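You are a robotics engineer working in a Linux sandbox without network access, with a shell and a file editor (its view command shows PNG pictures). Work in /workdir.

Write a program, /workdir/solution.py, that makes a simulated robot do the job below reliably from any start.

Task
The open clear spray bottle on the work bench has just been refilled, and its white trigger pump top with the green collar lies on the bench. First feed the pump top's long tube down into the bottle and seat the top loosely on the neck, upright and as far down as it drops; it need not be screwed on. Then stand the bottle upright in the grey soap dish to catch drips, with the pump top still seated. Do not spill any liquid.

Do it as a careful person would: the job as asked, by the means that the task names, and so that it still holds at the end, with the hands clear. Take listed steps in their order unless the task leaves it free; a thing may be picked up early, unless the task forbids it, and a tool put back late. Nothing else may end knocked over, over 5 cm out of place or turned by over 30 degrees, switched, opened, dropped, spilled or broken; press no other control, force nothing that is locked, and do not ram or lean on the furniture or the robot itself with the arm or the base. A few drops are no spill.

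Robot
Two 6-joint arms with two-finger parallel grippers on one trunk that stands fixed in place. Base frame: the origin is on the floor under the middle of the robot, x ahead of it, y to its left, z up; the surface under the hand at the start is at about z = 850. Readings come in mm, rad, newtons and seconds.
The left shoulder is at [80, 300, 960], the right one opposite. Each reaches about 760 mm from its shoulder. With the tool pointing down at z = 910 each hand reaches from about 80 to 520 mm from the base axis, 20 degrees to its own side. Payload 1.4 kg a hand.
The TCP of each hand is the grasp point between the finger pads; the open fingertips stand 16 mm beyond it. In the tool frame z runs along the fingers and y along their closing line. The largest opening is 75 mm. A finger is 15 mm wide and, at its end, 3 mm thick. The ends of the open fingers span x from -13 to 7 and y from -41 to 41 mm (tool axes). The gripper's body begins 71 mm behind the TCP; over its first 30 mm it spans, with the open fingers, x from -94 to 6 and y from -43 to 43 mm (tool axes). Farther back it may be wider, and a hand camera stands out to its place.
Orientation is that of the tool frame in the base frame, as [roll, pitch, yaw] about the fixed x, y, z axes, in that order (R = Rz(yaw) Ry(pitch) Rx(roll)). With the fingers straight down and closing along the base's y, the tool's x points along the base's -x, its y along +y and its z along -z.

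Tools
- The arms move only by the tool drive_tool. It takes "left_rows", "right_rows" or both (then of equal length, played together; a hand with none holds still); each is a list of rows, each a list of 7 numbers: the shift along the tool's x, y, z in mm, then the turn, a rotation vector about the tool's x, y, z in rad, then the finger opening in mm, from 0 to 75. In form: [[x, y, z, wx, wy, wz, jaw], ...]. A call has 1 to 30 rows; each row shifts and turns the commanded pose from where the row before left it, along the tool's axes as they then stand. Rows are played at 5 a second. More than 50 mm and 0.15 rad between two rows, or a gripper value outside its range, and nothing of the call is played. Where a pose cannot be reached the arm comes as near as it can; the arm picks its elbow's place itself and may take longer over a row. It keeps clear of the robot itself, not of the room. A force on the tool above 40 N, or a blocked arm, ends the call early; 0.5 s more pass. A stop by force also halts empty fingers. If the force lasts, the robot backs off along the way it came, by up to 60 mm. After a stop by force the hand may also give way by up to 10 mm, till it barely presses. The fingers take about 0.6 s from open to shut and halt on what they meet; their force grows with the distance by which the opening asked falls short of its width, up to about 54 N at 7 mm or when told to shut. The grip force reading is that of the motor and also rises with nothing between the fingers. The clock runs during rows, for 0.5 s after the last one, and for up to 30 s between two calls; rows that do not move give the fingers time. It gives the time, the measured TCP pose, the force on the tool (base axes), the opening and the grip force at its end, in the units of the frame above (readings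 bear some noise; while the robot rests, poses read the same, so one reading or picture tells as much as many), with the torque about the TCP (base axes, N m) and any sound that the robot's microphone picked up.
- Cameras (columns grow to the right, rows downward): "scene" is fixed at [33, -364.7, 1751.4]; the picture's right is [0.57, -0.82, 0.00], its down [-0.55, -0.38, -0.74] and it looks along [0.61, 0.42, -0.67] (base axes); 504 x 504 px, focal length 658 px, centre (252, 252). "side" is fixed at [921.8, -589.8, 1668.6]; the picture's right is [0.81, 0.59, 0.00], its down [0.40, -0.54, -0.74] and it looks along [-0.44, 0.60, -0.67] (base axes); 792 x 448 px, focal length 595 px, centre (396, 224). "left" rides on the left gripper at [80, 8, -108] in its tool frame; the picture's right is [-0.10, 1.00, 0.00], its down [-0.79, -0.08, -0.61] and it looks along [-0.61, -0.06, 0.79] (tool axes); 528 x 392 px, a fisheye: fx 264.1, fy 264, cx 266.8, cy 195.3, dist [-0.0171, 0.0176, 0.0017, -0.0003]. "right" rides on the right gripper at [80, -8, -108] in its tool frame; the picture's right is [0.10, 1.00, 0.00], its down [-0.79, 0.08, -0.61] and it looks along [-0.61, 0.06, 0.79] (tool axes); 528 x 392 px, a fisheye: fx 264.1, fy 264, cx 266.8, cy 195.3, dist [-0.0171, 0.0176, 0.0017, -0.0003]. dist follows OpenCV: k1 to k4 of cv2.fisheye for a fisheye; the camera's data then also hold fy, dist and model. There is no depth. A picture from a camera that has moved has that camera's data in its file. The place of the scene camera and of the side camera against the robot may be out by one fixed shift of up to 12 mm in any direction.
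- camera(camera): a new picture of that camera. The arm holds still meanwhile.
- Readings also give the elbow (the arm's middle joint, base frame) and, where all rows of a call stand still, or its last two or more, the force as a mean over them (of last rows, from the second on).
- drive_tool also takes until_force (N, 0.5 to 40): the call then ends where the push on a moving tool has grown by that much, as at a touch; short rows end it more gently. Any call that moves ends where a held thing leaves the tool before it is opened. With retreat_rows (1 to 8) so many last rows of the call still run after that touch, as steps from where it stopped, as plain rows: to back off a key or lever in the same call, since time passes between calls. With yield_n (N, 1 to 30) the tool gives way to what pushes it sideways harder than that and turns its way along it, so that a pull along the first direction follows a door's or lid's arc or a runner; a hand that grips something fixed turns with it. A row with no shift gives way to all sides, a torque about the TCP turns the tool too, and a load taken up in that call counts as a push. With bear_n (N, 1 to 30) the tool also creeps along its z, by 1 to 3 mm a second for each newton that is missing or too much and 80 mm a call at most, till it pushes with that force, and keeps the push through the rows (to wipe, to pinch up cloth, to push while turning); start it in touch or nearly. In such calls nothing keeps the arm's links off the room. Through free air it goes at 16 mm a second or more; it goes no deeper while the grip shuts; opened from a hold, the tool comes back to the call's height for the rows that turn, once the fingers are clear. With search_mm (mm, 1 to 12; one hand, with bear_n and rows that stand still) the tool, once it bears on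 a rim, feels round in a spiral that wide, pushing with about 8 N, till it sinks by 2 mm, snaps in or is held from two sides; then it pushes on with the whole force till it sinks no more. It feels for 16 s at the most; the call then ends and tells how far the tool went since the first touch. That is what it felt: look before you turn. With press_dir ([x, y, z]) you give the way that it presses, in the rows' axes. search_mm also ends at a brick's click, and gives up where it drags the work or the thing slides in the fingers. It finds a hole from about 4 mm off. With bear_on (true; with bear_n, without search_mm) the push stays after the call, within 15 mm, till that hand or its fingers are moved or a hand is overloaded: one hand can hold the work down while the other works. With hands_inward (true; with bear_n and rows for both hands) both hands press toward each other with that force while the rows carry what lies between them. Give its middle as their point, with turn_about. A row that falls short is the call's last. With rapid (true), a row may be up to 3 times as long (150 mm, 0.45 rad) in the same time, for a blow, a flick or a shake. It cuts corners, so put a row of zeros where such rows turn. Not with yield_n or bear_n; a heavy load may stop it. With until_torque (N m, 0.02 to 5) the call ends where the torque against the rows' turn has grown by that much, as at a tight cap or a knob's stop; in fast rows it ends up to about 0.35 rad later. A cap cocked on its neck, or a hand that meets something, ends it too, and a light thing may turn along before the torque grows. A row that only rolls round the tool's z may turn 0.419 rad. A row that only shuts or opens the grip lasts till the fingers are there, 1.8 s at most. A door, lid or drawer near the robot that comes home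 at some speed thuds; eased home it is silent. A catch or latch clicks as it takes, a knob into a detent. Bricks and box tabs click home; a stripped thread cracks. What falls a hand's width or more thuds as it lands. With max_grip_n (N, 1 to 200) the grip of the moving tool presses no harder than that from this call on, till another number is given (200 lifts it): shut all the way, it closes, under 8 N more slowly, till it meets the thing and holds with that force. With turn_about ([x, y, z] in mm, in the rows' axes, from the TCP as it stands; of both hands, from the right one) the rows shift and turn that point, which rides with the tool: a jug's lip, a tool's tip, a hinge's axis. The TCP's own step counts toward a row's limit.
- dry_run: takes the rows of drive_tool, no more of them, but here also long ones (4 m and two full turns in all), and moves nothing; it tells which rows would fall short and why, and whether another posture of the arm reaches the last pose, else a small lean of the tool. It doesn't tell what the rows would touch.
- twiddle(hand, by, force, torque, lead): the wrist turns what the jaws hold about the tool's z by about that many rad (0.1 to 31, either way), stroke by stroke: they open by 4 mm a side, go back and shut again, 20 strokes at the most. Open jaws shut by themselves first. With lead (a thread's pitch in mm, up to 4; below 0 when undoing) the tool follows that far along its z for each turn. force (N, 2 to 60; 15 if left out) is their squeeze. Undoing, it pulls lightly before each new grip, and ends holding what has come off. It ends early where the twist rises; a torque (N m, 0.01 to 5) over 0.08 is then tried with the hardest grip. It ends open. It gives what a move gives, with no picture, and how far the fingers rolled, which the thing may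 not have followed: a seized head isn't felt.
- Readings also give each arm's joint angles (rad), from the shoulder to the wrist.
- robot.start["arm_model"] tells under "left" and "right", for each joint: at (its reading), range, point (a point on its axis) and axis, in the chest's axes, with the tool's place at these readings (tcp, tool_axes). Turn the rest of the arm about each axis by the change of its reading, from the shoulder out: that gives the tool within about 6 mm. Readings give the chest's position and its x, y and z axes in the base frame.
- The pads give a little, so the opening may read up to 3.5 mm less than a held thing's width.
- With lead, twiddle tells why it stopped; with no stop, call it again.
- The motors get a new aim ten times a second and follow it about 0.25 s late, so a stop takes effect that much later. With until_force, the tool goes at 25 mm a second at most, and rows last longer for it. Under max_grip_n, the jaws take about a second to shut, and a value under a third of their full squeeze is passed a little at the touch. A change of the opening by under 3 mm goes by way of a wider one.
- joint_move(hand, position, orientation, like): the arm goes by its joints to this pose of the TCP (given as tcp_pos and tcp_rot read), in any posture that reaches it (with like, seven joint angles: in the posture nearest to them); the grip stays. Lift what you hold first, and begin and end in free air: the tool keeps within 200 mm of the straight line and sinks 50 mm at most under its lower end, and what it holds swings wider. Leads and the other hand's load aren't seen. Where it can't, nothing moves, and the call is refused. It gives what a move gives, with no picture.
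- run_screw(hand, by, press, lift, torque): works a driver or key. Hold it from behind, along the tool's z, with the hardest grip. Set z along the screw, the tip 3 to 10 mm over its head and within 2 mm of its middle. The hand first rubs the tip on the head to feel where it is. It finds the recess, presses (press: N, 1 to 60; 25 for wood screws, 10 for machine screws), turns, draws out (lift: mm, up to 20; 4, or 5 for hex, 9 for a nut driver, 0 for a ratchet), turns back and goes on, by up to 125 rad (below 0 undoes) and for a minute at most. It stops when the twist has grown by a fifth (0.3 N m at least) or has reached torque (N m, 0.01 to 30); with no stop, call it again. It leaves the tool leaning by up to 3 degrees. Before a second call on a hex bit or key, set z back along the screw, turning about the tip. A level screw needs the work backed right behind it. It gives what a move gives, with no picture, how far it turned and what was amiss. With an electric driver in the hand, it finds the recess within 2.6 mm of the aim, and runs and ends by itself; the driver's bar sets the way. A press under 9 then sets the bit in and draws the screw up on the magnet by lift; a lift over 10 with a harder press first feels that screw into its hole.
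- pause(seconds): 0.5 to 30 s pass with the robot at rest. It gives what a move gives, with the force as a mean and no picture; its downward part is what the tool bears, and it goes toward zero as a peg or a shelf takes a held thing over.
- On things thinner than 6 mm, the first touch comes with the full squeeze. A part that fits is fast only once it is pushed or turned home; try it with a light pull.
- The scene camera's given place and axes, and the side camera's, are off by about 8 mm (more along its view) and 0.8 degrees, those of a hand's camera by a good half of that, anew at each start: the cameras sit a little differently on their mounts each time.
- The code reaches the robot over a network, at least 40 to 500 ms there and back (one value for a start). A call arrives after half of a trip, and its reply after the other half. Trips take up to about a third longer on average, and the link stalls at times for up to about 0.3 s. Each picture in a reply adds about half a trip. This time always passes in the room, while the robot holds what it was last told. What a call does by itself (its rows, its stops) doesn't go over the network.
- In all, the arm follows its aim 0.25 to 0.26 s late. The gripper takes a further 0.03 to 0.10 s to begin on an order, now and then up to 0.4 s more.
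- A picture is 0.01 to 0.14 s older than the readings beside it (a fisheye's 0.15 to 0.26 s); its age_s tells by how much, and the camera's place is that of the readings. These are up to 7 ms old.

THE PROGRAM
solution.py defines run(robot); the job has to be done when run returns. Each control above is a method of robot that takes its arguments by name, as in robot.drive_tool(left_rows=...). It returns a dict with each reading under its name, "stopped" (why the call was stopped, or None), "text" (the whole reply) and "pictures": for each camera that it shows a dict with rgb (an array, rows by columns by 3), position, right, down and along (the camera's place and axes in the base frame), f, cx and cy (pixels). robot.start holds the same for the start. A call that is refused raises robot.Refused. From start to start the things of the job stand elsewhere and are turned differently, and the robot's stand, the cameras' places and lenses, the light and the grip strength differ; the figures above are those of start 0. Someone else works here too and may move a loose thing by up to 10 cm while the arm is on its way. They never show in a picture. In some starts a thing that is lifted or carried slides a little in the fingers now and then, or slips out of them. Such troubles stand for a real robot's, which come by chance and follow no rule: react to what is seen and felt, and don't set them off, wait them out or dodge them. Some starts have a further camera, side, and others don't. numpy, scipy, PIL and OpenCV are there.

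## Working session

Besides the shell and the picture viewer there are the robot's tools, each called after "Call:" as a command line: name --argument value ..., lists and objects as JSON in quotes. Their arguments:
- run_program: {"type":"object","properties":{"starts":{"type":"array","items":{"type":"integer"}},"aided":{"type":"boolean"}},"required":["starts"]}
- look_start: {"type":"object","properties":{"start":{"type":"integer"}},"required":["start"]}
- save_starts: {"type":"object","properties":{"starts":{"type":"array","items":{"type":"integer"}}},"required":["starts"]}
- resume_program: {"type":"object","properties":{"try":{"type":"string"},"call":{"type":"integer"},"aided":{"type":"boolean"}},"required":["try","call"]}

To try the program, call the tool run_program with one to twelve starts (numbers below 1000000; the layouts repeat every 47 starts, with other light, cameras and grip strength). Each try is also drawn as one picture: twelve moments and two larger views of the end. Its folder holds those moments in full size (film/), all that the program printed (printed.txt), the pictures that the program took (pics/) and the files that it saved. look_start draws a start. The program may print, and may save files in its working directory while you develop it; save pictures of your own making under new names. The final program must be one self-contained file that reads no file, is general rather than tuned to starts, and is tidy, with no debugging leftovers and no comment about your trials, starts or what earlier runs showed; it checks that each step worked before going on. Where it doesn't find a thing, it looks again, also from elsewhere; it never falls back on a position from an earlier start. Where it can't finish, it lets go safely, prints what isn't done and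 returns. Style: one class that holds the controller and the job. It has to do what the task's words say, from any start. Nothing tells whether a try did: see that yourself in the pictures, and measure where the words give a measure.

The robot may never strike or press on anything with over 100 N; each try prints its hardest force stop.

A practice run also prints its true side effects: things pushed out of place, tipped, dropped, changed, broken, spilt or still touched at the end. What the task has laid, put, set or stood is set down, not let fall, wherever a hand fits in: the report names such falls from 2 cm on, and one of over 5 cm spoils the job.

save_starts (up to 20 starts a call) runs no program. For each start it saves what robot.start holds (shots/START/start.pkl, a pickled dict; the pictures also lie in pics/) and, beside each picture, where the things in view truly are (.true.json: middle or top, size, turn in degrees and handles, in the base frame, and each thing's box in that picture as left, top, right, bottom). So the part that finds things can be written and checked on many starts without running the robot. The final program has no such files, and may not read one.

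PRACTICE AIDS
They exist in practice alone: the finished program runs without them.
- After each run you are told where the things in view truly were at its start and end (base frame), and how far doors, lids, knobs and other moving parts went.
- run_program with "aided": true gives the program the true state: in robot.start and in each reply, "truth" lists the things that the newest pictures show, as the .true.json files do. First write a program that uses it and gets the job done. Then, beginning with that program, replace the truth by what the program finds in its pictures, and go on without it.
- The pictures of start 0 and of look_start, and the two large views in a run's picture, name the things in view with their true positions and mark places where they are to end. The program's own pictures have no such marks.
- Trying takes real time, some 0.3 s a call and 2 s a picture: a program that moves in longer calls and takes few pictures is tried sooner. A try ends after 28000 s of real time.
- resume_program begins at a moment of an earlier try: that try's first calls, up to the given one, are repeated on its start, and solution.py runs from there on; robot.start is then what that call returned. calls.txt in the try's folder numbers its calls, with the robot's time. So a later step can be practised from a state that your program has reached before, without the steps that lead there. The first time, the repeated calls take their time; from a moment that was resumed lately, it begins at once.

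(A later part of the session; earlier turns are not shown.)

```bash
cd /workdir/dev; cat parts/40_plan.py; cat devwrap.py
```

```text
    # ---------------------------------------------------------------- planning

    def tube_depth(self):
        """How far the tube is down the bottle; negative if it is not in the neck."""
        top = inv(self.where["bottle"]) @ self.where["top"]
        depth = RIM - self.placed(top, TUBE_TIP * UP)[2]
        return depth if norm(self.placed(top, (TUBE_TIP + depth) * UP) - RIM * UP) < 20 else -1

    def top_is_seated(self):
        return self.tube_depth() > FULL_DEPTH - 8 and self.tilt_of(self.where["top"]) < 9

    def cargo(self, thing):
        """What moves when a thing is carried."""
        return ["bottle", "top"] if thing == "bottle" and self.tube_depth() > 0 else [thing]

    def effort(self, hand, poses, obstacles, opening=None, slant=0.6):
        """A cost for each pose that grows as reach or room runs out.

        It is infinite without either, or with one finger under the other, which could not let go.
        """
        slack, cost = self.slack(hand, poses), np.full(poses.shape[:-2], np.inf)
        reached = (slack > (0 if hand == self.holder else 0.08)) & (abs(poses[..., 2, 1]) < slant)
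        room, height = self.clearance(hand, poses[reached], obstacles, opening)
        cost[reached] = np.where((room > 3) & (height > 0), 2 * np.maximum(25 - room, 0), np.inf)
        return cost + 100 * np.maximum(0.3 - slack, 0)

    def grips(self, hand, thing, pose):
        """The tool poses, in a thing's frame, at which a hand can take it, and their costs."""
        if thing == "top":
            spin, pitch, flip, depth = self.combinations(
                np.r_[-24:25:12, 74:107:8, -106:-73:8], range(-24, 17, 8), (0, 180), (10, 0, -3, -6))
            sideways = abs(spin) > 45
            grips = self.backed(self.aimed(np.outer(-2 * sideways, UP), spin, pitch, flip), -depth)
            costs = np.minimum(abs(spin), 40) + abs(pitch) / 2 + flip / 10 + 2 * (10 - depth)
            hits_head = (depth > 0) | (pitch > 0) & (flip == 0)
            costs[np.where(sideways, hits_head, (depth < -3) | (pitch < -8))] = np.inf
        else:
            heading, pitch = self.combinations(range(0, 360, 6), (0, 10, -10, 20))
            grips, costs = self.backed(self.aimed(WAIST * UP, heading, pitch), -6), abs(pitch - 5) / 2
            if "top" in self.cargo(thing):
                head = self.balls("top", pose @ inv(self.where[thing]) @ self.where["top"])[:6]
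                for opening in (WIDTH[thing], OPEN):
                    costs += self.effort(hand, pose @ grips, head, opening) / 2
        tools = pose @ grips
        tools = np.array([tools, self.raised(tools, 30), self.backed(tools, STANDOFF)])
        costs += self.effort(hand, tools, self.obstacles(self.cargo(thing)), OPENING[thing]).mean(0)
        return grips[costs < np.inf], costs[costs < np.inf]

    def ways(self, thing, courses, start=None):
        """For each course, a series of poses of a thing: the cost and the best hand and grip."""
        obstacles = self.obstacles(self.cargo(thing))
        tables, choices = [np.full((len(courses), 1), np.inf)], [(None, None)]
        for hand in [self.holder] if self.held and start is None else SIDE:
            if self.held and start is None:
                grips, costs = inv(self.holds[thing])[None], 0
            else:
                grips, costs = self.grips(hand, thing, self.where[thing] if start is None else start)
            tools = courses[:, None] @ grips[:, None]
            tools = np.concatenate([tools, self.backed(tools[:, :, -1:], STANDOFF)], 2)
            tables.append(costs + self.effort(hand, tools, obstacles, OPENING[thing]).mean(2))
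            choices += [(hand, grip) for grip in grips]
        table = np.hstack(tables)
        return table.min(1), [choices[index] for index in table.argmin(1)]

    @staticmethod
    def cheapest(thing, costs, choices, goals):
        """The plan with the least cost; None if there is no possible one."""
        if np.isfinite(costs).any():
            return Plan(thing, *choices[costs.argmin()], goals[costs.argmin()], costs.min())
        return None

    def feeding(self, heading, away, lean, depth):
        """Poses of the top with its tube so deep in the neck. At first it leans toward the arm."""
        lean = lean * np.interp(depth, (25, 80, 140, 190), (1, 0.6, 0.3, 0))
        axes = self.turned("z", away) @ self.turned("y", -lean) @ self.turned("z", heading - away)
        below_rim = np.interp(depth, (4, 25), (0, 12))
        along = depth - below_rim + TUBE_TIP
        bend = np.interp(along, *np.transpose(RINGS["tube"])[[0, 4]])
        through = self.raised(self.shifted(axes, self.placed(self.where["bottle"], RIM * UP)), -below_rim)
        return through @ self.shifted(np.eye(4), -np.stack([bend, 0 * bend, along], -1))

    def bottle_bearings(self):
        return [self.bearing(hand, self.where["bottle"]) for hand in SIDE]

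    def plan_feeding(self):
        """How to put the top on the bottle; the goal is a heading, a direction and a lean."""
        styles = self.combinations(range(0, 360, 8), self.bottle_bearings(), (0, 5, 9, 13))
        costs, choices = self.ways("top", self.feeding(*styles[..., None], [-HOVER, 80, 140, 210]))
        return self.cheapest("top", costs + styles[2] / 2, choices, styles.T)

    def unhandiness(self, thing, poses):
        """A cost for resting poses of a thing that are far from either arm or close to others."""
        balls = self.balls(thing, poses)
        room = self.gaps(balls, self.obstacles(self.cargo(thing))).min(-1)
        reach = np.max([norm((poses[..., :3, 3] - self.arm_root(hand))[..., :2], axis=-1)
                        for hand in SIDE], axis=0)
        unsafe = (room < 15) | (balls[..., 0].min(-1) < self.bench_edge + 45)
        return np.maximum(reach - 540, 0) / 2 + np.maximum(70 - room, 0) + 1000 * unsafe

    def free_spots(self, thing):
        """Other poses in which a thing can safely rest on the bench and their costs, handiest first."""
        if thing == "bottle":
            rests = self.turned("z", np.arange(0, 360, 15))
        else:
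            rests = np.concatenate([self.aimed(height * UP, np.arange(0, 360, 15), pitch, roll)
                                    for height, pitch, roll in TOP_RESTS])
        places = self.combinations(np.arange(max(self.bench_edge + 70, 470), self.bench_edge + 330, 30),
                                   range(-300, 301, 30), [BENCH]).T
        poses = self.shifted(rests, places[:, None]).reshape(-1, 4, 4)
        distances = norm((poses - self.where[thing])[:, :2, 3], axis=1)
        unmoved = norm(self.balls(thing, poses) - self.balls(thing, self.where[thing]), axis=2).max(1) < 40
        costs = self.unhandiness(thing, poses) + distances / 10 + 1000 * unmoved
        best = costs.argsort()[:(costs < 1000).sum()]
        return poses[best], costs[best]

    def landings(self, poses):
        return self.raised(poses[:, None], [40, 0])

    def dish_goals(self):
        return self.raised(self.where["dish"], DISH_FLOOR) @ self.turned("z", [0, 180])

    def plan_into_dish(self):
        goals = self.dish_goals()
        return self.cheapest("bottle", *self.ways("bottle", self.landings(goals)), goals)

    def plan_shifting(self, thing):
        """How to put a thing on a handier spot, from which one grip takes it to its goal."""
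        spots, unhandy = (values[:220 if thing == "bottle" else 650] for values in self.free_spots(thing))
        costs, choices = self.ways(thing, self.landings(spots))
        away, turn = self.combinations(self.bottle_bearings(), (0, 90, -90))
        goals = self.dish_goals() if thing == "bottle" else self.feeding(away + turn, away, 13, -HOVER)
        onward = [self.ways(thing, self.landings(spots), goal)[0] for goal in goals]
        return self.cheapest(thing, costs + unhandy + np.min(onward, 0, initial=200), choices, spots)

    def plan_straightening(self):
        """Where to hold a pivoted top, and in that tool's frame the other hand's way with the tube."""
        hand, hold, side = self.holder, self.holds["top"], SIDE[self.holder]
        fork = self.backed(self.aimed((190, -190 * hold[1, 2], 0), 104 * side, 0, -90 * side), -10)
        pivots = np.linspace(self.pivot_of(hold), self.pivot_of(inv(self.grip)) - 3, 14)
        forks = self.frame(hold[:3, 3]) @ self.turned("y", pivots) @ fork
        *place, heading, pitch = self.combinations(
            range(330, 571, 40), range(-150, 151, 75), range(1100, 1351, 50), range(0, 61, 15),
            range(-60, 0, 15))
        tools = self.aimed(np.transpose(place), -heading * side, pitch)
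        ends = np.vstack([forks[[0, -1]], self.backed(forks[[0, -1]], STANDOFF)])
        obstacles = self.obstacles() + [0, 0, 0, 20]
        costs = np.maximum(self.bench_edge + 90 - place[0], 0) / 5 + place[2] / 50 - pitch / 5
        costs += self.effort(hand, tools, obstacles)
        costs += self.effort(OTHER[hand], tools[:, None] @ ends, obstacles, OPEN, slant=0.9).mean(1)
        for tool in tools[costs.argsort()[:(costs < np.inf).sum()]]:
            holding_arm = self.arm_balls(hand, tool, WIDTH["top"])
            if self.clearance(OTHER[hand], tool @ ends, holding_arm, OPEN)[0].min() > 3:
                return tool, forks
        return None

    def plan_next(self):
        """What to pick up next. Things are shifted only where the job's next step needs it."""
        if self.top_is_seated():
            return self.plan_into_dish() or self.plan_shifting("bottle")
        bottle, feeding = self.where["bottle"], self.plan_feeding()
        if feeding and (feeding.cost < 55 or self.tube_depth() > 0):
            return feeding
        if self.unhandiness("bottle", bottle) > self.free_spots("bottle")[1].min(initial=1000) + 20:
            return self.plan_shifting("bottle") or feeding or self.plan_shifting("top")
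        plan = feeding or self.plan_shifting("top")
        in_the_way = norm((self.where["top"] - bottle)[:2, 3]) < 170
        return self.plan_shifting("bottle") if in_the_way and not plan else plan


import pickle as _pickle, traceback as _tb
np.set_printoptions(suppress=True, linewidth=200, precision=1)
class Proxy:
    def __init__(s, r):
        s._r = r; s.start = r.start; s.Refused = r.Refused; s.log = []; s.t = {}; s.f = open('dbg.txt', 'w'); s._up('start', {}, r.start)
    def _up(s, n, k, o):
        s.fresh = {a['name']: a for a in o.get('truth') or []}; s.t.update(s.fresh)
        s.log.append((n, k, {**o, 'pictures': None, 'truth': {n: a for n, a in s.fresh.items() if 'spray' in n or n in ('trigger', 'soap dish')}}))
    def note(s, *a): print(len(s.log) - 1, *a, file=s.f, flush=True)
    def __getattr__(s, n):
        def f(**k):
            o = getattr(s._r, n)(**k); s._up(n, k, o)
            ex = [l for l in o['text'].split('\n') if not l.startswith(('left_', 'right_', 'chest', 'clock', 'right joints', 'left joints', 'taken')) and 'stops so far' not in l]
            if ex or o.get('stopped'): s.note('   !!', o.get('stopped'), ex)
            return o
        return f
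    def true(s, thing):
        J = SprayBottleJob; t = s.fresh
        n = {'bottle': 'spray bottle', 'neck': 'spray bottle', 'dish': 'soap dish'}.get(thing)
        if n:
            a = s.t.get(n)
            return a and J.frame(a['centre'][:2] + [a['foot_top_z'][0]], (0, 0, np.radians(a['yaw'])))
        if not all(k in t for k in ('spray nozzle', 'trigger', 'spray head')): return None
        x = np.array(t['spray nozzle']['axis']); y = np.array(t['trigger']['axis'])
        loc = np.array([[0, 0, 0], [40.6, 0, 120.3], [29.9, 0, 112.2], [47.6, 0, 120.3]])
        w = np.array([t['spray head']['centre'], t['spray nozzle']['pivot'], t['trigger']['pivot'], t['spray nozzle']['centre']])
        R = Rotation.align_vectors(np.vstack([w - w.mean(0), 100 * x, 100 * y]), np.vstack([loc - loc.mean(0), [100, 0, 0], [0, 100, 0]]))[0]
        return J.frame(w.mean(0) + R.apply([0, 0, 79.5] - loc.mean(0)), R.as_rotvec())
class Dev(SprayBottleJob):
    def __init__(s, r): super().__init__(r); s.fits = []; s.views = {}; s.ctx = []
    def look(s, hand):
        v = super().look(hand); v['i'] = len(s.robot.log) - 1; v['true'] = {t: s.robot.true(t) for t in ('bottle', 'dish', 'top')}; s.views[v['i']] = {**v, 'rgb': cv2.imencode('.png', v['rgb'])[1]}; return v
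    def e(s, thing, T=None, G=None):
        T = s.where.get(thing) if T is None else T; G = s.robot.true(thing) if G is None else G
        if T is None or G is None: return '?'
        r = np.degrees(s.turn_of(inv(G) @ T)) if thing in ('top', 'cap', 'collar') else [(s.heading_of(T[:3, 0]) - s.heading_of(G[:3, 0]) + 90) % 180 - 90]
        return 'err ' + ' '.join('%.1f' % x for x in (T - G)[:3, 3]) + ' / ' + ' '.join('%.0f' % x for x in r)
    def fit(s, shape, views, start, spread):
        T, q = super().fit(shape, views, start, spread); s.fits.append((s.ctx[-1], shape, [v['i'] for v in views], start, spread, T, q)); return T, q
    def tip(s, V):
        t = [v['true']['top'] for v in V if v['true']['top'] is not None]; b = V[-1]['true']['bottle']
        if s.held != 'top' or not t or b is None: return ''
        p = s.placed(t[-1], (6, 0, -217)) - b[:3, 3] - RIM * UP
        return 'tip %s' % p if norm(p) < 50 else ''
    def rel(s):
        b, t, d = (s.robot.true(k) for k in ('bottle', 'top', 'dish'))
        if b is None: return ''
        return 'TRUE bottle %s tilt %s' % (b[:3, 3], s.robot.t['spray bottle']['tilt']) + ('' if t is None else ' top-b %s tilt %.0f' % ((t - b)[:3, 3], s.tilt_of(t))) + (' in dish %s %.0f' % ((inv(d) @ b)[:3, 3], s.heading_of((inv(d) @ b)[:3, 0])) if d is not None and s.apart(d, b)[0] < 90 else '')
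def _wrap(name, show):
    base = getattr(SprayBottleJob, name)
    def f(s, *a, **k):
        s.ctx.append(name); n = len(s.fits); o = 'FAILED'
        try: o = base(s, *a, **k); return o
        finally:
            s.ctx.pop()
            try: t = show(s, o, *a)
            except Exception as e: t = repr(e)
            if t is not None: s.robot.note(name + ('!FAILED' if isinstance(o, str) else ''), t, *(['q', *['%.2f' % f[-1] for f in s.fits[n:][:14]]] if name in _Q else []))
    f.__name__ = name; setattr(Dev, name, f)
_Q = ('locate', 'locate_top', 'confirm', 'check_hold')
_h = lambda s: '%s %s' % (s.holds[s.held][:3, 3], np.degrees(s.turn_of(s.turned('y', 90) @ s.holds[s.held]))) if s.held else ''
for _n, _s in dict(
    calibrate=lambda s, o, v: (o, {h: np.degrees(s.joint_error[h]) for h in SIDE}), map_clutter=lambda s, o, v: (s.bench_edge, len(s.clutter)),
    locate=lambda s, o, t, v: f'{t} {o} {s.where[t][:3, 3]} {s.e(t)}', locate_top=lambda s, o, v: f'{o} {s.where["top"][:3, 3]} {s.e("top")} depth {s.tube_depth():.1f}',
    confirm=lambda s, o, t, v, r=True: f'{t} {s.e(t)} moved {s.apart(s.fits[-1][3], s.fits[-1 if isinstance(o, str) or not r else -2][5])[0]:.1f}', check_hold=lambda s, o, v: f'{_h(s)} {s.e(s.held)} {s.tip(v)}',
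    sight_neck=lambda s, o: f'{o} est {(s.where["top"] - s.where["bottle"])[:3, 3]} {s.rel()}', pick=lambda s, o, p: f'{p.thing} {p.hand} gap {s.gap(p.hand)} {_h(s)} {s.e(p.thing)}',
    release=lambda s, o: s.rel(), lower=lambda s, o, g: f'{s.where[s.held][2, 3] - g[2, 3]:.1f} {s.rel()}', seat_collar=lambda s, o, *g: f'{s.tube_depth():.1f} {s.rel()}',
    plan_feeding=lambda s, o, *a: o and f'{o.hand} {o.goal}', lift=lambda s, o, h: f'{h} {s.e(s.held)}', carry_bottle=lambda s, o, *w: f'{s.e("bottle")} {s.rel()}',
    settle=lambda s, o, h, g, *a: '%s %.1f' % ((s.pose(h) - g)[:3, 3], np.degrees(s.apart(s.pose(h), g)[1])) if s.apart(s.pose(h), g)[0] > (a[0] if a else 2) else None,
    advance=lambda s, o: f'{o} t={s.reading["clock"]}', recover=lambda s, o, g: g).items(): _wrap(_n, _s)
def run(robot):
    r = Proxy(robot); j = Dev(r)
    try: globals().get('experiment', Dev.run)(j)
    except Exception: r.note(_tb.format_exc()); raise
    finally:
        _pickle.dump(dict(log=r.log, fits=j.fits, views=j.views,
                          state={k: getattr(j, k) for k in ('joint_error', 'base_error', 'mount_error', 'unblocked', 'where', 'clutter', 'bench_edge')}), open('dev.pkl', 'wb'))
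```

```bash
cd /workdir/dev; cat parts/30_see.py
```

```text
    # -------------------------------------------------------------- perception

    @staticmethod
    def surface(part):
        """A grid of points and normals on a part."""
        rings = np.array(RINGS[part], float)
        lids, (first, last) = rings[[0, -1]] * [1, 0.7, 0.7, 1, 1], CLOSED_ENDS.get(part, (1, 1))
        rings = np.vstack([lids[:first], rings, lids[1:1 + last]])
        run = np.r_[0, np.cumsum(np.ceil(np.hypot(*np.diff(rings[:, :2], axis=0).T) / 1.5))]
        height, length, width, square, shift = (
            np.interp(np.arange(run[-1] + 1), run, values)[:, None] for values in rings.T)
        angle = np.linspace(0, 2 * np.pi, 17 if part == "tube" else 81)
        radius = (abs(np.cos(angle)) ** square + abs(np.sin(angle)) ** square) ** (-1 / square)
        points = np.stack([shift + length * radius * np.cos(angle),
                           width * radius * np.sin(angle), height + 0 * angle], axis=-1)
        normals = np.cross(np.gradient(points, axis=1), np.gradient(points, axis=0))
        grid = np.stack([points, normals / norm(normals, axis=-1, keepdims=True)], 2)
        return grid[..., ::-1] if part in ("head", "nozzle") else grid

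    def maps(self, view):
        """Colour evidence. Bottle, tube and dish are all a little bluer than bench and walls."""
        if "maps" not in view:
            unblocked = self.unblocked[view["hand"]] > 0
            colour = cv2.GaussianBlur(np.float32(view["rgb"]), (0, 0), 0.8)
            colour /= np.median(colour[unblocked], axis=0)
            red, green, blue = np.log(colour + 0.2).transpose(2, 0, 1)
            tint = blue - (red + green) / 2
            greenness = np.minimum(green - red, 2.5 * (green - blue))
            greenish = np.clip((greenness - 0.1) / 0.15, 0, 1) * (tint > -0.05)
            spot = cv2.dilate(greenish, np.ones((7, 7)))
            ridge = cv2.morphologyEx(tint, cv2.MORPH_TOPHAT, np.ones((13, 13))) * (1 - spot)
            dark = np.uint8((colour.max(2) < 0.35) & (greenness < 0.1) & (tint < 0.06))
            view["maps"] = {
                "tint": tint, "green": greenness / 5, "greenish": greenish, "spot": spot,
                "dusky": tint - 0.04 * (green - 0.18),
                "free": np.float32(unblocked & (cv2.dilate(dark, np.ones((3, 3))) == 0)),
                "pale": np.clip(tint / 0.03, 0, 1),
                "bluish": np.clip((tint - 0.02) / 0.03, 0, 1) * (tint < 0.45),
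                "blue": np.clip((tint - 0.13) / 0.05, 0, 1) * (tint < 0.45),
                "thin": cv2.dilate(np.clip((ridge - 0.02) / 0.02, 0, 1), np.ones((5, 5)))}
        return view["maps"]

    def sample(self, view, name, pixels):
        """A map's values at pixels; zero outside the picture."""
        return ndimage.map_coordinates(self.maps(view)[name], [pixels[..., 1], pixels[..., 0]],
                                       order=1)

    def rate(self, probes, views, places, turns):
        """How well the colours at a thing's probes fit, for many places or many turns."""
        rating = 0
        for points, name, weight in PROBES[probes]:
            points = np.asarray(points, float) @ np.swapaxes(turns, -1, -2) + places[..., None, :]
            hits, seen = 0, 0
            for view in views:
                pixels = self.project(view, points)
                free = self.sample(view, "free", pixels)
                hits, seen = hits + free * self.sample(view, name, pixels), seen + free
            rating += weight * hits.mean(-1) / np.maximum(seen.mean(-1), 2)
        return rating

    def behind_bottle(self, view, points):
        eye, balls = view["pose"][:3, 3], self.balls("bottle", self.where["bottle"])
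        rays, centres = points[:, None] - eye, balls[:, :3] - eye
        share = (rays * centres).sum(2, keepdims=True) / (rays * rays).sum(2, keepdims=True)
        return (norm(rays * share.clip(0, 1) - centres, axis=2) < balls[:, 3] + 9).any(1)

    def shows_dish(self, view):
        points = self.placed(self.where["dish"], CIRCLE * 40 + 20 * UP)
        free = self.sample(view, "free", self.project(view, points))
        return (free * ~self.behind_bottle(view, points)).mean() > 0.8

    def outline(self, part, view, pose):
        """Points on a part's silhouette in a picture: in its own axes, as pixels, and inward."""
        grid = self.surfaces[part]
        eye = self.placed(inv(pose), view["pose"][:3, 3])
        facing = ((eye - grid[:, :, 0]) * grid[:, :, 1]).sum(-1)
        found = []
        for cells, values in ((grid, facing), (grid.swapaxes(0, 1), facing.T)):
            flips = values[:-1] * values[1:] < 0
            before, after = values[:-1][flips, None, None], values[1:][flips, None, None]
            found.append((cells[:-1][flips] * after - cells[1:][flips] * before) / (after - before))
        found, nearest = np.concatenate(found), 80 if part == "tube" else 0
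        points, normals = found[norm(found[:, 0] - eye, axis=1) > nearest].swapaxes(0, 1)
        pixels = self.project(view, self.placed(pose, points))
        inward = self.project(view, self.placed(pose, points - 0.1 * normals)) - pixels
        inward /= norm(inward, axis=1, keepdims=True)
        _, keep = np.unique((pixels - 2 * inward) // 3 @ [1, 4096], return_index=True)
        return points[keep], pixels[keep], inward[keep]

    def edge_profiles(self, part, view, pixels, inward, offsets):
        """How clearly a part's colour begins at each offset from its outline, and could at best."""
        where = pixels[:, None] + inward[:, None] * offsets[:, None]
        name = EDGE_MAPS.get(part, "tint")
        colour, free = self.sample(view, name, where), self.sample(view, "free", where)

        def farther_in(values, distance):
            return ndimage.shift(values, (0, -2 * distance), order=0, mode="nearest")

        outside = farther_in(ndimage.uniform_filter1d(colour, 5), -3)
        contrast = farther_in(colour, 1 if part == "tube" else 2) - outside
        rise = np.gradient(colour, offsets, axis=1)
        strength = np.maximum(rise, 0) / np.hypot(ndimage.maximum_filter1d(rise, 9), 0.005)
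        strength *= np.clip((contrast - 0.008) / 0.017, 0, 1)
        if name == "green":
            free, plain = farther_in(free, 3), 1
        else:
            free = farther_in(free, -3 if name == "dusky" else 0)
            plain = np.clip((0.08 - abs(outside)) / 0.04, 0, 1) * (contrast > -0.02)
        return strength * free * (0.15 + 0.85 * plain), free * (0.35 + 0.65 * plain)

    def sway(self, view, place):
        """Three shifts by which a place may seem off in a picture: across, up and along the sight."""
        sight = place - view["pose"][:3, 3]
        distance = norm(sight)
        axes = self.aimed(place, self.heading_of(sight), -np.degrees(np.arcsin(sight[2] / distance)))
        return (axes[:3, :3] * (np.array([1.5, 1, 0]) + distance * np.array([3, 3, 30]) / 1000)).T

    def fit(self, shape, views, start, spread):
        """The pose near start at which an outline best follows the edges, and its match (0 to 1)."""
        doubts = np.array([np.diag(spread[:3]), np.diag(np.radians(spread[3:]))]
                          + [self.sway(view, start[:3, 3]) for view in views])
        guess, pose = np.zeros((len(doubts), 3)), start
        for reach in (45, 15, 6):
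            offsets = np.arange(-reach - 3, reach + 3.1, 0.5)
            profiles, slopes, owners = [], [], []
            for index, view in enumerate(views, 2):
                seen = self.shifted(pose, guess[index] @ doubts[index])
                for part in SHAPES[shape]:
                    points, pixels, inward = self.outline(part, view, seen)
                    nudged = self.project(view, self.placed(seen, points) + np.eye(3)[:, None] / 10)
                    slope = np.zeros((len(points),) + guess.shape)
                    slope[:, 0] = slope[:, index] = 10 * ((nudged - pixels) * inward).sum(2).T
                    slope[:, 1] = np.cross(points, slope[:, 0] @ seen[:3, :3])
                    slopes.append(np.einsum("kij,nkj->nki", doubts, slope).reshape(-1, guess.size))
                    strength, free = self.edge_profiles(part, view, pixels, inward, offsets)
                    if part == "dish":
                        hidden = self.behind_bottle(view, self.placed(seen, points))
                        strength[hidden], free[hidden] = 0, free[hidden] / 4
                    profiles.append((strength, free))
                    owners += [part] * len(points)
            (strength, free), slope = np.concatenate(profiles, axis=1), np.concatenate(slopes)
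            step = self.best_step(strength, offsets, slope, guess.ravel(), reach / 45)
            guess += step.reshape(-1, 3)
            pose = self.shifted(pose @ self.frame(turn=step[3:6] @ doubts[1]), step[:3] @ doubts[0])
        near = np.abs(offsets - (slope @ step)[:, None]) < 0.8
        strength, free, owners = (strength * near).max(1), (free * near).max(1), np.array(owners)
        member = np.array([owners == part for part in SHAPES[shape]])
        weights = (np.minimum(member @ free, 40) + 5) * list(SHAPES[shape].values())
        return pose, np.average(member @ strength / (member @ free + 3), weights=weights)

    def best_step(self, strength, offsets, slope, guess, doubt):
        """The step that lays most outline points on edges: a narrowing search, then a polish."""
        useful = strength.max(1) > 0.1
        strength, slope, step = strength[useful] ** 2, slope[useful], np.zeros(len(guess))
        if len(slope) < 5:
            return step
        doubt = np.eye(len(step)) * doubt**2
        for _ in range(10):
            steps = self.random.multivariate_normal(step, doubt, 300, method="cholesky")
            shifts = steps @ slope.T
            width = max(np.median(shifts.std(0)) / 2, 0.5)
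            table = ndimage.gaussian_filter1d(strength, 2 * width) * np.hypot(1, width)
            table[:, [0, -1]] = 0
            cells = np.clip(2 * (shifts - offsets[0]) + 0.5, 0, len(offsets) - 1).astype(int)
            merit = table[np.arange(len(table)), cells].sum(1) - ((guess + steps) ** 2).sum(1)
            best = steps[np.argsort(merit)[-40:]]
            doubt = 0.8 * (best - step).T @ (best - step) / 40 + 0.1 * doubt
            step = best.mean(0)
        for width in (2.5, 2, 1.5, 1.5, 1.2, 1.2):
            pull = strength ** 2 * np.exp(-0.5 * ((offsets - (slope @ step)[:, None]) / width) ** 2)
            mass = pull.sum(1) + 1e-9
            weighted = slope.T * mass / (mass + 1)
            step = np.linalg.solve(weighted @ slope + 2 * np.eye(len(step)),
                                   weighted @ (pull @ offsets / mass) - 2 * guess)
        return step

    def first_guesses(self, thing, views, place):
        """Poses from which to fit a thing that seems to be at a place."""
        if thing != "top":
            return self.shifted(self.turned("z", np.arange(0, 180, 45)), place)
        nearby = place + np.mgrid[-8:9:2, -8:9:2, -8:9:2].reshape(3, -1).T
        place = nearby[self.rate("top", views, nearby, np.eye(3)).argsort()[-40:]].mean(0)
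        turns = Rotation.random(16000, self.random).as_matrix()
        turns = turns[place[2] + TUBE_TIP * turns[:, 2, 2] > BENCH - 12]
        rating, guesses = self.rate("tube", views, place, turns), []
        for _ in range(2):
            turn = turns[rating.argmax()]
            rating[turns[:, :, 2] @ turn[:, 2] > 0.98] = 0
            rolled = turn @ self.turned("z", np.arange(0, 360, 10))[:, :3, :3]
            fitness = ndimage.uniform_filter1d(self.rate("head", views, place, rolled), 3, mode="wrap")
            guesses.append(self.frame(place, self.turn_of(rolled[fitness.argmax()])))
        return guesses

    def search(self, thing, views, low, high):
        """Poses and matches for the likeliest places of a thing between two corners."""
        places = np.mgrid[tuple(slice(a, b + 1, 9.0) for a, b in zip(low, high))].reshape(3, -1).T
        if thing == "top":
            green = sum(self.sample(view, "spot", self.project(view, places)) for view in views)
            places = places[green.argsort()[-8000:]]
        rating, found = self.rate(thing, views, places, np.eye(3)), []
        for _ in range(4):
            if rating.max() < 0.3 or any(match > CLEAR_MATCH for _, match in found):
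                break
            place = places[rating.argmax()]
            rating[norm(places - place, axis=1) < 45] = 0
            found += [self.fit(thing, views, guess, SPREAD[thing])
                      for guess in self.first_guesses(thing, views, place)]
        return found

    def note(self, thing, found):
        """Adopt the best of some poses and matches, if it is good enough."""
        pose, match = max(found, key=lambda entry: entry[1], default=(None, 0))
        if match > FAIR_MATCH:
            self.where[thing] = pose
            if thing == self.held:
                change = inv(self.pose(self.holder)) @ pose @ inv(self.holds[thing])
                self.holds = {part: change @ hold for part, hold in self.holds.items()}
                self.follow_hand()
        return match > FAIR_MATCH

    def locate(self, thing, views, low=(230, -650, BENCH), high=(900, 550, BENCH)):
        """Find a loose thing where it was last seen, or else between two corners."""
        found = []
        if thing in self.where:
            found.append(self.fit(thing, views, self.where[thing], SPREAD[thing]))
        if not found or found[0][1] < CLEAR_MATCH:
            found += self.search(thing, views, low, high)
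        return self.note(thing, found)

    def shape_of(self, thing):
        return "cap" if thing == "top" and self.tube_depth() > 120 else thing

    def confirm(self, thing, views, refine=True):
        """Check that a loose thing is still where it was, and refine its pose."""
        shape, before = self.shape_of(thing), self.where[thing]
        pose, match = self.fit(shape, views, before, SPREAD[thing])
        distance, angle = self.apart(pose, before)
        if match < FAIR_MATCH or distance > STRAY[thing] or angle > 0.35:
            raise RuntimeError(f"the {thing} is not seen where it was")
        if refine:
            self.where[thing] = self.fit(shape, views, before, FINE_SPREAD[thing])[0]

    def grip_has_changed(self):
        return abs(self.gap(self.holder) - WIDTH[self.held]) > 4.5

    def pivot_of(self, hold):
        """How far the tube of a held top is turned toward the camera, in degrees."""
        return self.heading_of((-hold[0, 2], hold[2, 2]))

    def has_pivoted(self):
        return (self.held == "top"
                and abs(self.pivot_of(self.holds["top"]) - self.pivot_of(inv(self.grip))) > 12)

    def bottle_has_sunk(self):
        """Whether a held bottle has slid so far that it stands on the bench or in the dish."""
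        if self.held != "bottle" or self.where["bottle"][2, 3] > BENCH + 16:
            return False
        distance, angle = self.apart(inv(self.holds["bottle"]), self.grip)
        return distance > 16 or angle > 0.35 or self.grip_has_changed()

    def check_hold(self, views):
        """Measure how the held thing now sits between the fingers, where it may slide or pivot."""
        thing, tool, found = self.held, self.pose(self.holder), []
        shape, may_have_slid = self.shape_of(thing), thing == "bottle" or self.grip_has_changed()
        if self.gap(self.holder) < 15:
            raise RuntimeError(f"the {thing} has slipped from the fingers")
        for pivot, slide in self.combinations(PIVOTS if shape == "top" else [0],
                                              SLIDES if may_have_slid else [0]).T:
            start = tool @ self.turned("y", pivot) @ self.holds[thing] @ self.frame(-slide * UP)
            pose, match = self.fit(shape, views, start, SLIDE_SPREAD if slide else HOLD_SPREAD[shape])
            found.append((pose, match - abs(pivot) / 1200 - 0.03 * (slide > 0)))
            if match > CLEAR_MATCH:
                break
        if not self.note(thing, found):
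            raise RuntimeError(f"the {thing} is not seen in the fingers")
        if self.bottle_has_sunk():
            raise RuntimeError("the bottle has slid down in the fingers")

    def mirror_line(self, thing, view, side):
        """How far to the side of its expected place a round stretch's axis is seen."""
        name, values, heights, rings = ROUND[thing]
        axis = self.placed(self.where[thing], np.outer(heights, UP))
        points = axis[:, None] + np.outer(np.arange(-180, 181) / 5, side)
        colour = self.sample(view, name, self.project(view, points)).clip(*values)
        rise = ndimage.gaussian_filter(colour, (1.2, 3), order=(0, 1))
        rise /= np.hypot(rise, 0.002)
        rows, middles, leeway = np.ogrid[:len(heights), 120:241, -8:9]
        radii = np.int32(5 * np.interp(heights, *np.transpose(rings)[:2]))[rows] + leeway
        paired = np.maximum(rise[rows, middles - radii], 0) * np.maximum(-rise[rows, middles + radii], 0)
        offsets = np.arange(-60, 61) / 5
        return offsets[(paired.sum((0, 2)) / np.hypot(offsets, 9)).argmax()]

    def sight_neck(self):
        """Correct the neck's place against the collar by what each camera sees across its sight."""
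        sides, offsets = [], []
        for view in self.look_with_both():
            side = np.cross(UP, (self.where["top"] - view["pose"])[:3, 3])
            sides.append(side / norm(side))
            neck, collar = (self.mirror_line(thing, view, sides[-1]) for thing in ("bottle", "top"))
            offsets.append(neck - collar)
        correction = np.linalg.lstsq(sides, offsets, rcond=0.2)[0].clip(-6, 6)
        self.where["bottle"] = self.shifted(self.where["bottle"], correction)
        return correction

    def pooled(self, views, name, points):
        """A map's values at points, view by view, masked where a view does not show them."""
        pixels = [self.project(view, points) for view in views]
        return np.ma.array([self.sample(view, name, at) for view, at in zip(views, pixels)],
                           mask=[self.sample(view, "free", at) < 0.99
                                 for view, at in zip(views, pixels)])

    def find_bench_edge(self, views):
        """The bench begins where the green of the cabinet under it ends."""
        points = np.moveaxis(np.mgrid[200:640:5.0, -400:300:10.0, BENCH:BENCH + 1], 0, -1)[:, :, 0]
        green = np.ma.median(self.pooled(views, "green", points), axis=(0, 2))
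        self.bench_edge = points[(green[:-4] - green[4:]).argmax() + 2, 0, 0]

    def map_clutter(self, views):
        """Whatever else stands on the bench: columns that look coloured from all sides."""
        places = np.mgrid[self.bench_edge + 60:900:25, -650:551:25, BENCH + 12:BENCH + 240:25]
        balls = np.insert(np.moveaxis(places, 0, -1), 3, 18, axis=-1)
        tint = abs(self.pooled(views, "tint", balls[..., :3]))
        solid = (tint.count(0) >= 4) & (tint.min(0).filled(0) > 0.02)
        for thing, pose in self.where.items():
            solid &= self.gaps(balls, self.balls(thing, pose)) > SHADOW[thing]
        self.clutter = balls[np.logical_and.accumulate(solid, axis=2)]
```

```bash
cd /workdir/dev; cat t44.py lib.py ed.py; cat ../runs/039_start3056/printed.txt | head -30; sed -n 150,200p ../runs/039_start3056/calls.txt
```

```text
# commanded against read joints
from lib import *
import sys
np.set_printoptions(suppress=True,precision=1,linewidth=200)
S=build('1','2','3','4'); R=Run(S,sys.argv[1]); j=R.j; h=sys.argv[2]; C=j.read_pose(h)
show=set(sum((list(range(int(a.split('-')[0]),int(a.split('-')[-1])+1)) for a in sys.argv[3:]),[]))
for i,(n,k,o) in enumerate(R.log):
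    if 'right_tcp_pos' not in o: continue
    j.reading=o; rows=k.get(h+'_rows',[]); C0=C
    for r in rows: C=C@j.frame(r[:3],r[3:6])
    if n=='joint_move' and k['hand']==h: C=j.frame(k['position'],Rot.from_euler('xyz',k['orientation']).as_rotvec())
    q=j.read_joints(h)
    if i in show: print(i,n[0],len(rows),'q',np.degrees(q),'lead',np.degrees(j.joints(h,C)-q),(C-j.read_pose(h))[:3,3].round(),'STOP' if o['stopped'] else '')
from common import *
import types
def build(*pats):
    src=''.join(open(f).read() for p in pats for f in sorted(glob.glob('/workdir/dev/parts/'+p+'*')))
    m=types.ModuleType('sol'); open('/tmp/sol_build.py','w').write(src); exec(compile(src,'/tmp/sol_build.py','exec'),m.__dict__); return m
class Fake:
    def __init__(s,start): s.start=start
    class Refused(Exception): pass
def replay(S,name,ncal=18):
    """job object calibrated from the log, and all hand views with truth and tool poses"""
    L=runlog(name); f=Fake(L[0][2]); j=S.SprayBottleJob(f); V=[]; t={a['name']:a for a in L[0][2].get('truth') or []}
    for i,(n,k,o) in enumerate(L):
        if 'right_tcp_pos' in o: j.reading=o
        fresh={a['name']:a for a in o.get('truth') or []}; t={**t,**fresh}
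        if n=='camera' and k['camera'] in('left','right'):
            f.camera=lambda camera,o=o:o
            v=j.look(k['camera']); v.update(i=i,t=t,fresh=fresh,reading=j.reading); V.append(v)
    c=f'/tmp/cal_{name}.pkl'
    if not os.path.exists(c):
        j.calibrate(V[:ncal]); pickle.dump((j.joint_error,j.base_error,j.mount_error,j.unblocked,[v['pose'] for v in V[:ncal]]),open(c,'wb'))
    j.joint_error,j.base_error,j.mount_error,j.unblocked,P=pickle.load(open(c,'rb'))
    for n,v in enumerate(V):
        v['pose']=P[n] if n<len(P) else j.camera_pose(v); j.reading=v['reading']; v['tools']={h:j.pose(h) for h in('left','right')}
    return j,V
def tpose(t,name):
    a=t[name]; T=np.eye(4); T[:3,:3]=Rot.from_euler('z',a['yaw'],True).as_matrix(); T[:3,3]=a['centre'][:2]+[a['foot_top_z'][0]]; return T
def ttop(t):
    p,R=toppose(t); T=np.eye(4); T[:3,:3]=R; T[:3,3]=p+R@[4,0,-3.5]; return T
def rect(v,T,ax,ar,br,s,grid=10,off=(0,0,0)):
    return rectify(v,T[:3,3]+T[:3,:3]@off,T[:3,ax[0]],T[:3,ax[1]],ar,br,s,v['pose'][:3,:3],v['pose'][:3,3],grid)
def draw(j,v,items,s=1):
    im=cv2.resize(v['rgb'],None,fx=s,fy=s,interpolation=cv2.INTER_CUBIC)
    for parts,T in items:
        if T is None: continue
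        for p in parts:
            for u in j.outline(p,v,T)[1]: cv2.circle(im,tuple(np.int32((u+.5)*s)),0 if s<2 else 1,(255,0,0),-1)
    return np.ascontiguousarray(im[::-1,::-1])
def err(j,T,G,sym=False):
    if T is None: return None
    d=T[:3,3]-G[:3,3]; r=np.degrees(j.turn_of(np.linalg.inv(G)@T))
    if sym: r=np.array([0,0,(j.heading_of(T[:3,0])-j.heading_of(G[:3,0])+90)%180-90])
    return ' '.join('%5.1f'%x for x in np.r_[d,r[2:] if sym else r])
def tr(t): return {'bottle':tpose(t,'spray bottle'),'dish':tpose(t,'soap dish'),'top':ttop(t)}
class Run:
    def __init__(s,S,name):
        s.dir=sorted(glob.glob(f'/workdir/runs/*{name}'))[-1]; s.__dict__.update(pickle.load(open(s.dir+'/dev.pkl','rb')))
        s.j=S.SprayBottleJob(Fake(s.log[0][2])); s.j.__dict__.update(s.state)
    def view(s,i):
        v=dict(s.views[i]); v['rgb']=cv2.imdecode(v['rgb'],1)
        s.j.reading=[o for n,k,o in s.log[:i+1] if 'right_tcp_pos' in o][-1]; o={'left':'right','right':'left'}[v['hand']]
        v.setdefault('other_arm',s.j.arm_balls(o,s.j.pose(o))[:7]); return v
    def show(s,i,half=None,z=1,centre=None,tint=False):
        v=s.view(i); F={}
        for f in s.fits:
            if i in f[2] and (f[1] not in F or f[-1]>F[f[1]][-1]): F[f[1]]=f
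        if tint: m=s.j.maps(v); v['rgb']=np.dstack([np.uint8(np.clip(80+m['tint']*1200,0,255)*(.4+.6*m['free']))]*3)
        SH=s.j.fit.__globals__['SHAPES']
        im=draw(s.j,v,[(SH[k],f[5]) for k,f in F.items()],z)
        if half:
            u=(np.array([527,391])-s.j.project(v,centre if centre is not None else list(F.values())[-1][5][:3,3]))*z
            im=cv2.getRectSubPix(im,(int(2*half*z),int(2*half*z)),tuple(map(float,u)))
        return label(im,i)
def at(S,run,i,pick=None,thing=None,hand=None):
    """the job's state at call i of a run"""
    R=Run(S,run); j=R.j
    def where(n):
        W={}; G={}
        for f in R.fits:
            if max(f[2])<=n and f[-1]>.38:
                k='top' if f[1]=='cap' else f[1]; key=(max(f[2]),f[-1]+(f[0]=='confirm')*len(G.setdefault((k,max(f[2])),[]))); G[(k,max(f[2]))].append(1)
                if k not in W or key>W[k][0]: W[k]=(key,f[5])
        return {k:v[1] for k,v in W.items()}
    rd=lambda n:[o for _,_,o in R.log[:n+1] if 'right_tcp_pos' in o][-1]
    if pick:
        W=where(pick); j.reading=rd(pick); j.grip=np.linalg.inv(W[thing])@j.pose(hand); j.taken_from=W[thing]; j.held,j.holder=thing,hand
    j.where=where(i); j.reading=rd(i)
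    if pick: j.holds={p:np.linalg.inv(j.pose(hand))@j.where[p] for p in j.cargo(thing)}
    return R,j
import glob
def rep(a,b):
    hits=[f for f in glob.glob('/workdir/dev/parts/*') if a in open(f).read()]
    assert len(hits)==1 and open(hits[0]).read().count(a)==1,(hits,a[:70])
    s=open(hits[0]).read(); open(hits[0],'w').write(s.replace(a,b))
def method(name,text):
    """replace a whole method (text may hold several, or be empty)"""
    import re
    for f in glob.glob('/workdir/dev/parts/*'):
        s=open(f).read(); m=re.search(r'(    @staticmethod\n)?    def %s\(.*\n(?:        .*\n|\n(?=        ))*'%name,s)
        if m:
            t=text.strip('\n'); open(f,'w').write(s[:m.start()]+t+'\n'+s[m.end():] if t else s[:m.start()-1]+s[m.end():]); return
    raise KeyError(name)
advance: the bottle is not seen where it was
advance: a move was stopped: stopped in row 6 (right hand): the arm was blocked; the commanded pose is now the measured one
advance: a move was stopped: stopped in row 4 (right hand): the arm was blocked; the commanded pose is now the measured one
recover: a move was stopped: stopped in row 2 (right hand): the arm was blocked; the commanded pose is now the measured one
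advance: a move was stopped: stopped in row 2 (right hand): the arm was blocked; the commanded pose is now the measured one
recover: a move was stopped: stopped in row 2 (right hand): the arm was blocked; the commanded pose is now the measured one
advance: a move was stopped: stopped in row 4 (right hand): the arm was blocked; the commanded pose is now the measured one
recover: a move was stopped: stopped in row 7 (right hand): the arm was blocked; the commanded pose is now the measured one
150 239.8 s camera
151 240.2 s camera
152 242.7 s drive_tool
153 243.9 s drive_tool
154 245.1 s drive_tool
155 245.4 s camera
156 245.9 s camera
157 249.9 s drive_tool
158 253.1 s drive_tool
159 255.3 s drive_tool
160 256.9 s drive_tool
161 257.1 s camera
162 257.6 s camera
163 260.5 s drive_tool
164 262.3 s drive_tool
165 263.9 s drive_tool
166 265.6 s drive_tool
167 267.2 s drive_tool
168 268.4 s drive_tool
169 270.9 s drive_tool
170 271.9 s joint_move
171 274.4 s drive_tool
172 275.6 s drive_tool
173 275.9 s camera
174 276.4 s camera
175 279.1 s drive_tool
176 281.3 s drive_tool
177 283.1 s drive_tool
178 284.7 s drive_tool
179 286.3 s drive_tool
180 287.6 s drive_tool
181 287.9 s camera
182 288.3 s camera
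183 290.1 s drive_tool
184 291.4 s drive_tool
185 293.6 s drive_tool
186 295.2 s drive_tool
187 296.6 s drive_tool
188 299.2 s drive_tool
189 302.8 s drive_tool
190 306.2 s drive_tool
191 308.8 s drive_tool
192 309.2 s camera
193 309.7 s camera
194 311.8 s drive_tool
195 312.1 s camera
196 312.6 s camera
197 314.7 s drive_tool
198 315.0 s camera
199 315.5 s camera
200 320.4 s drive_tool
```

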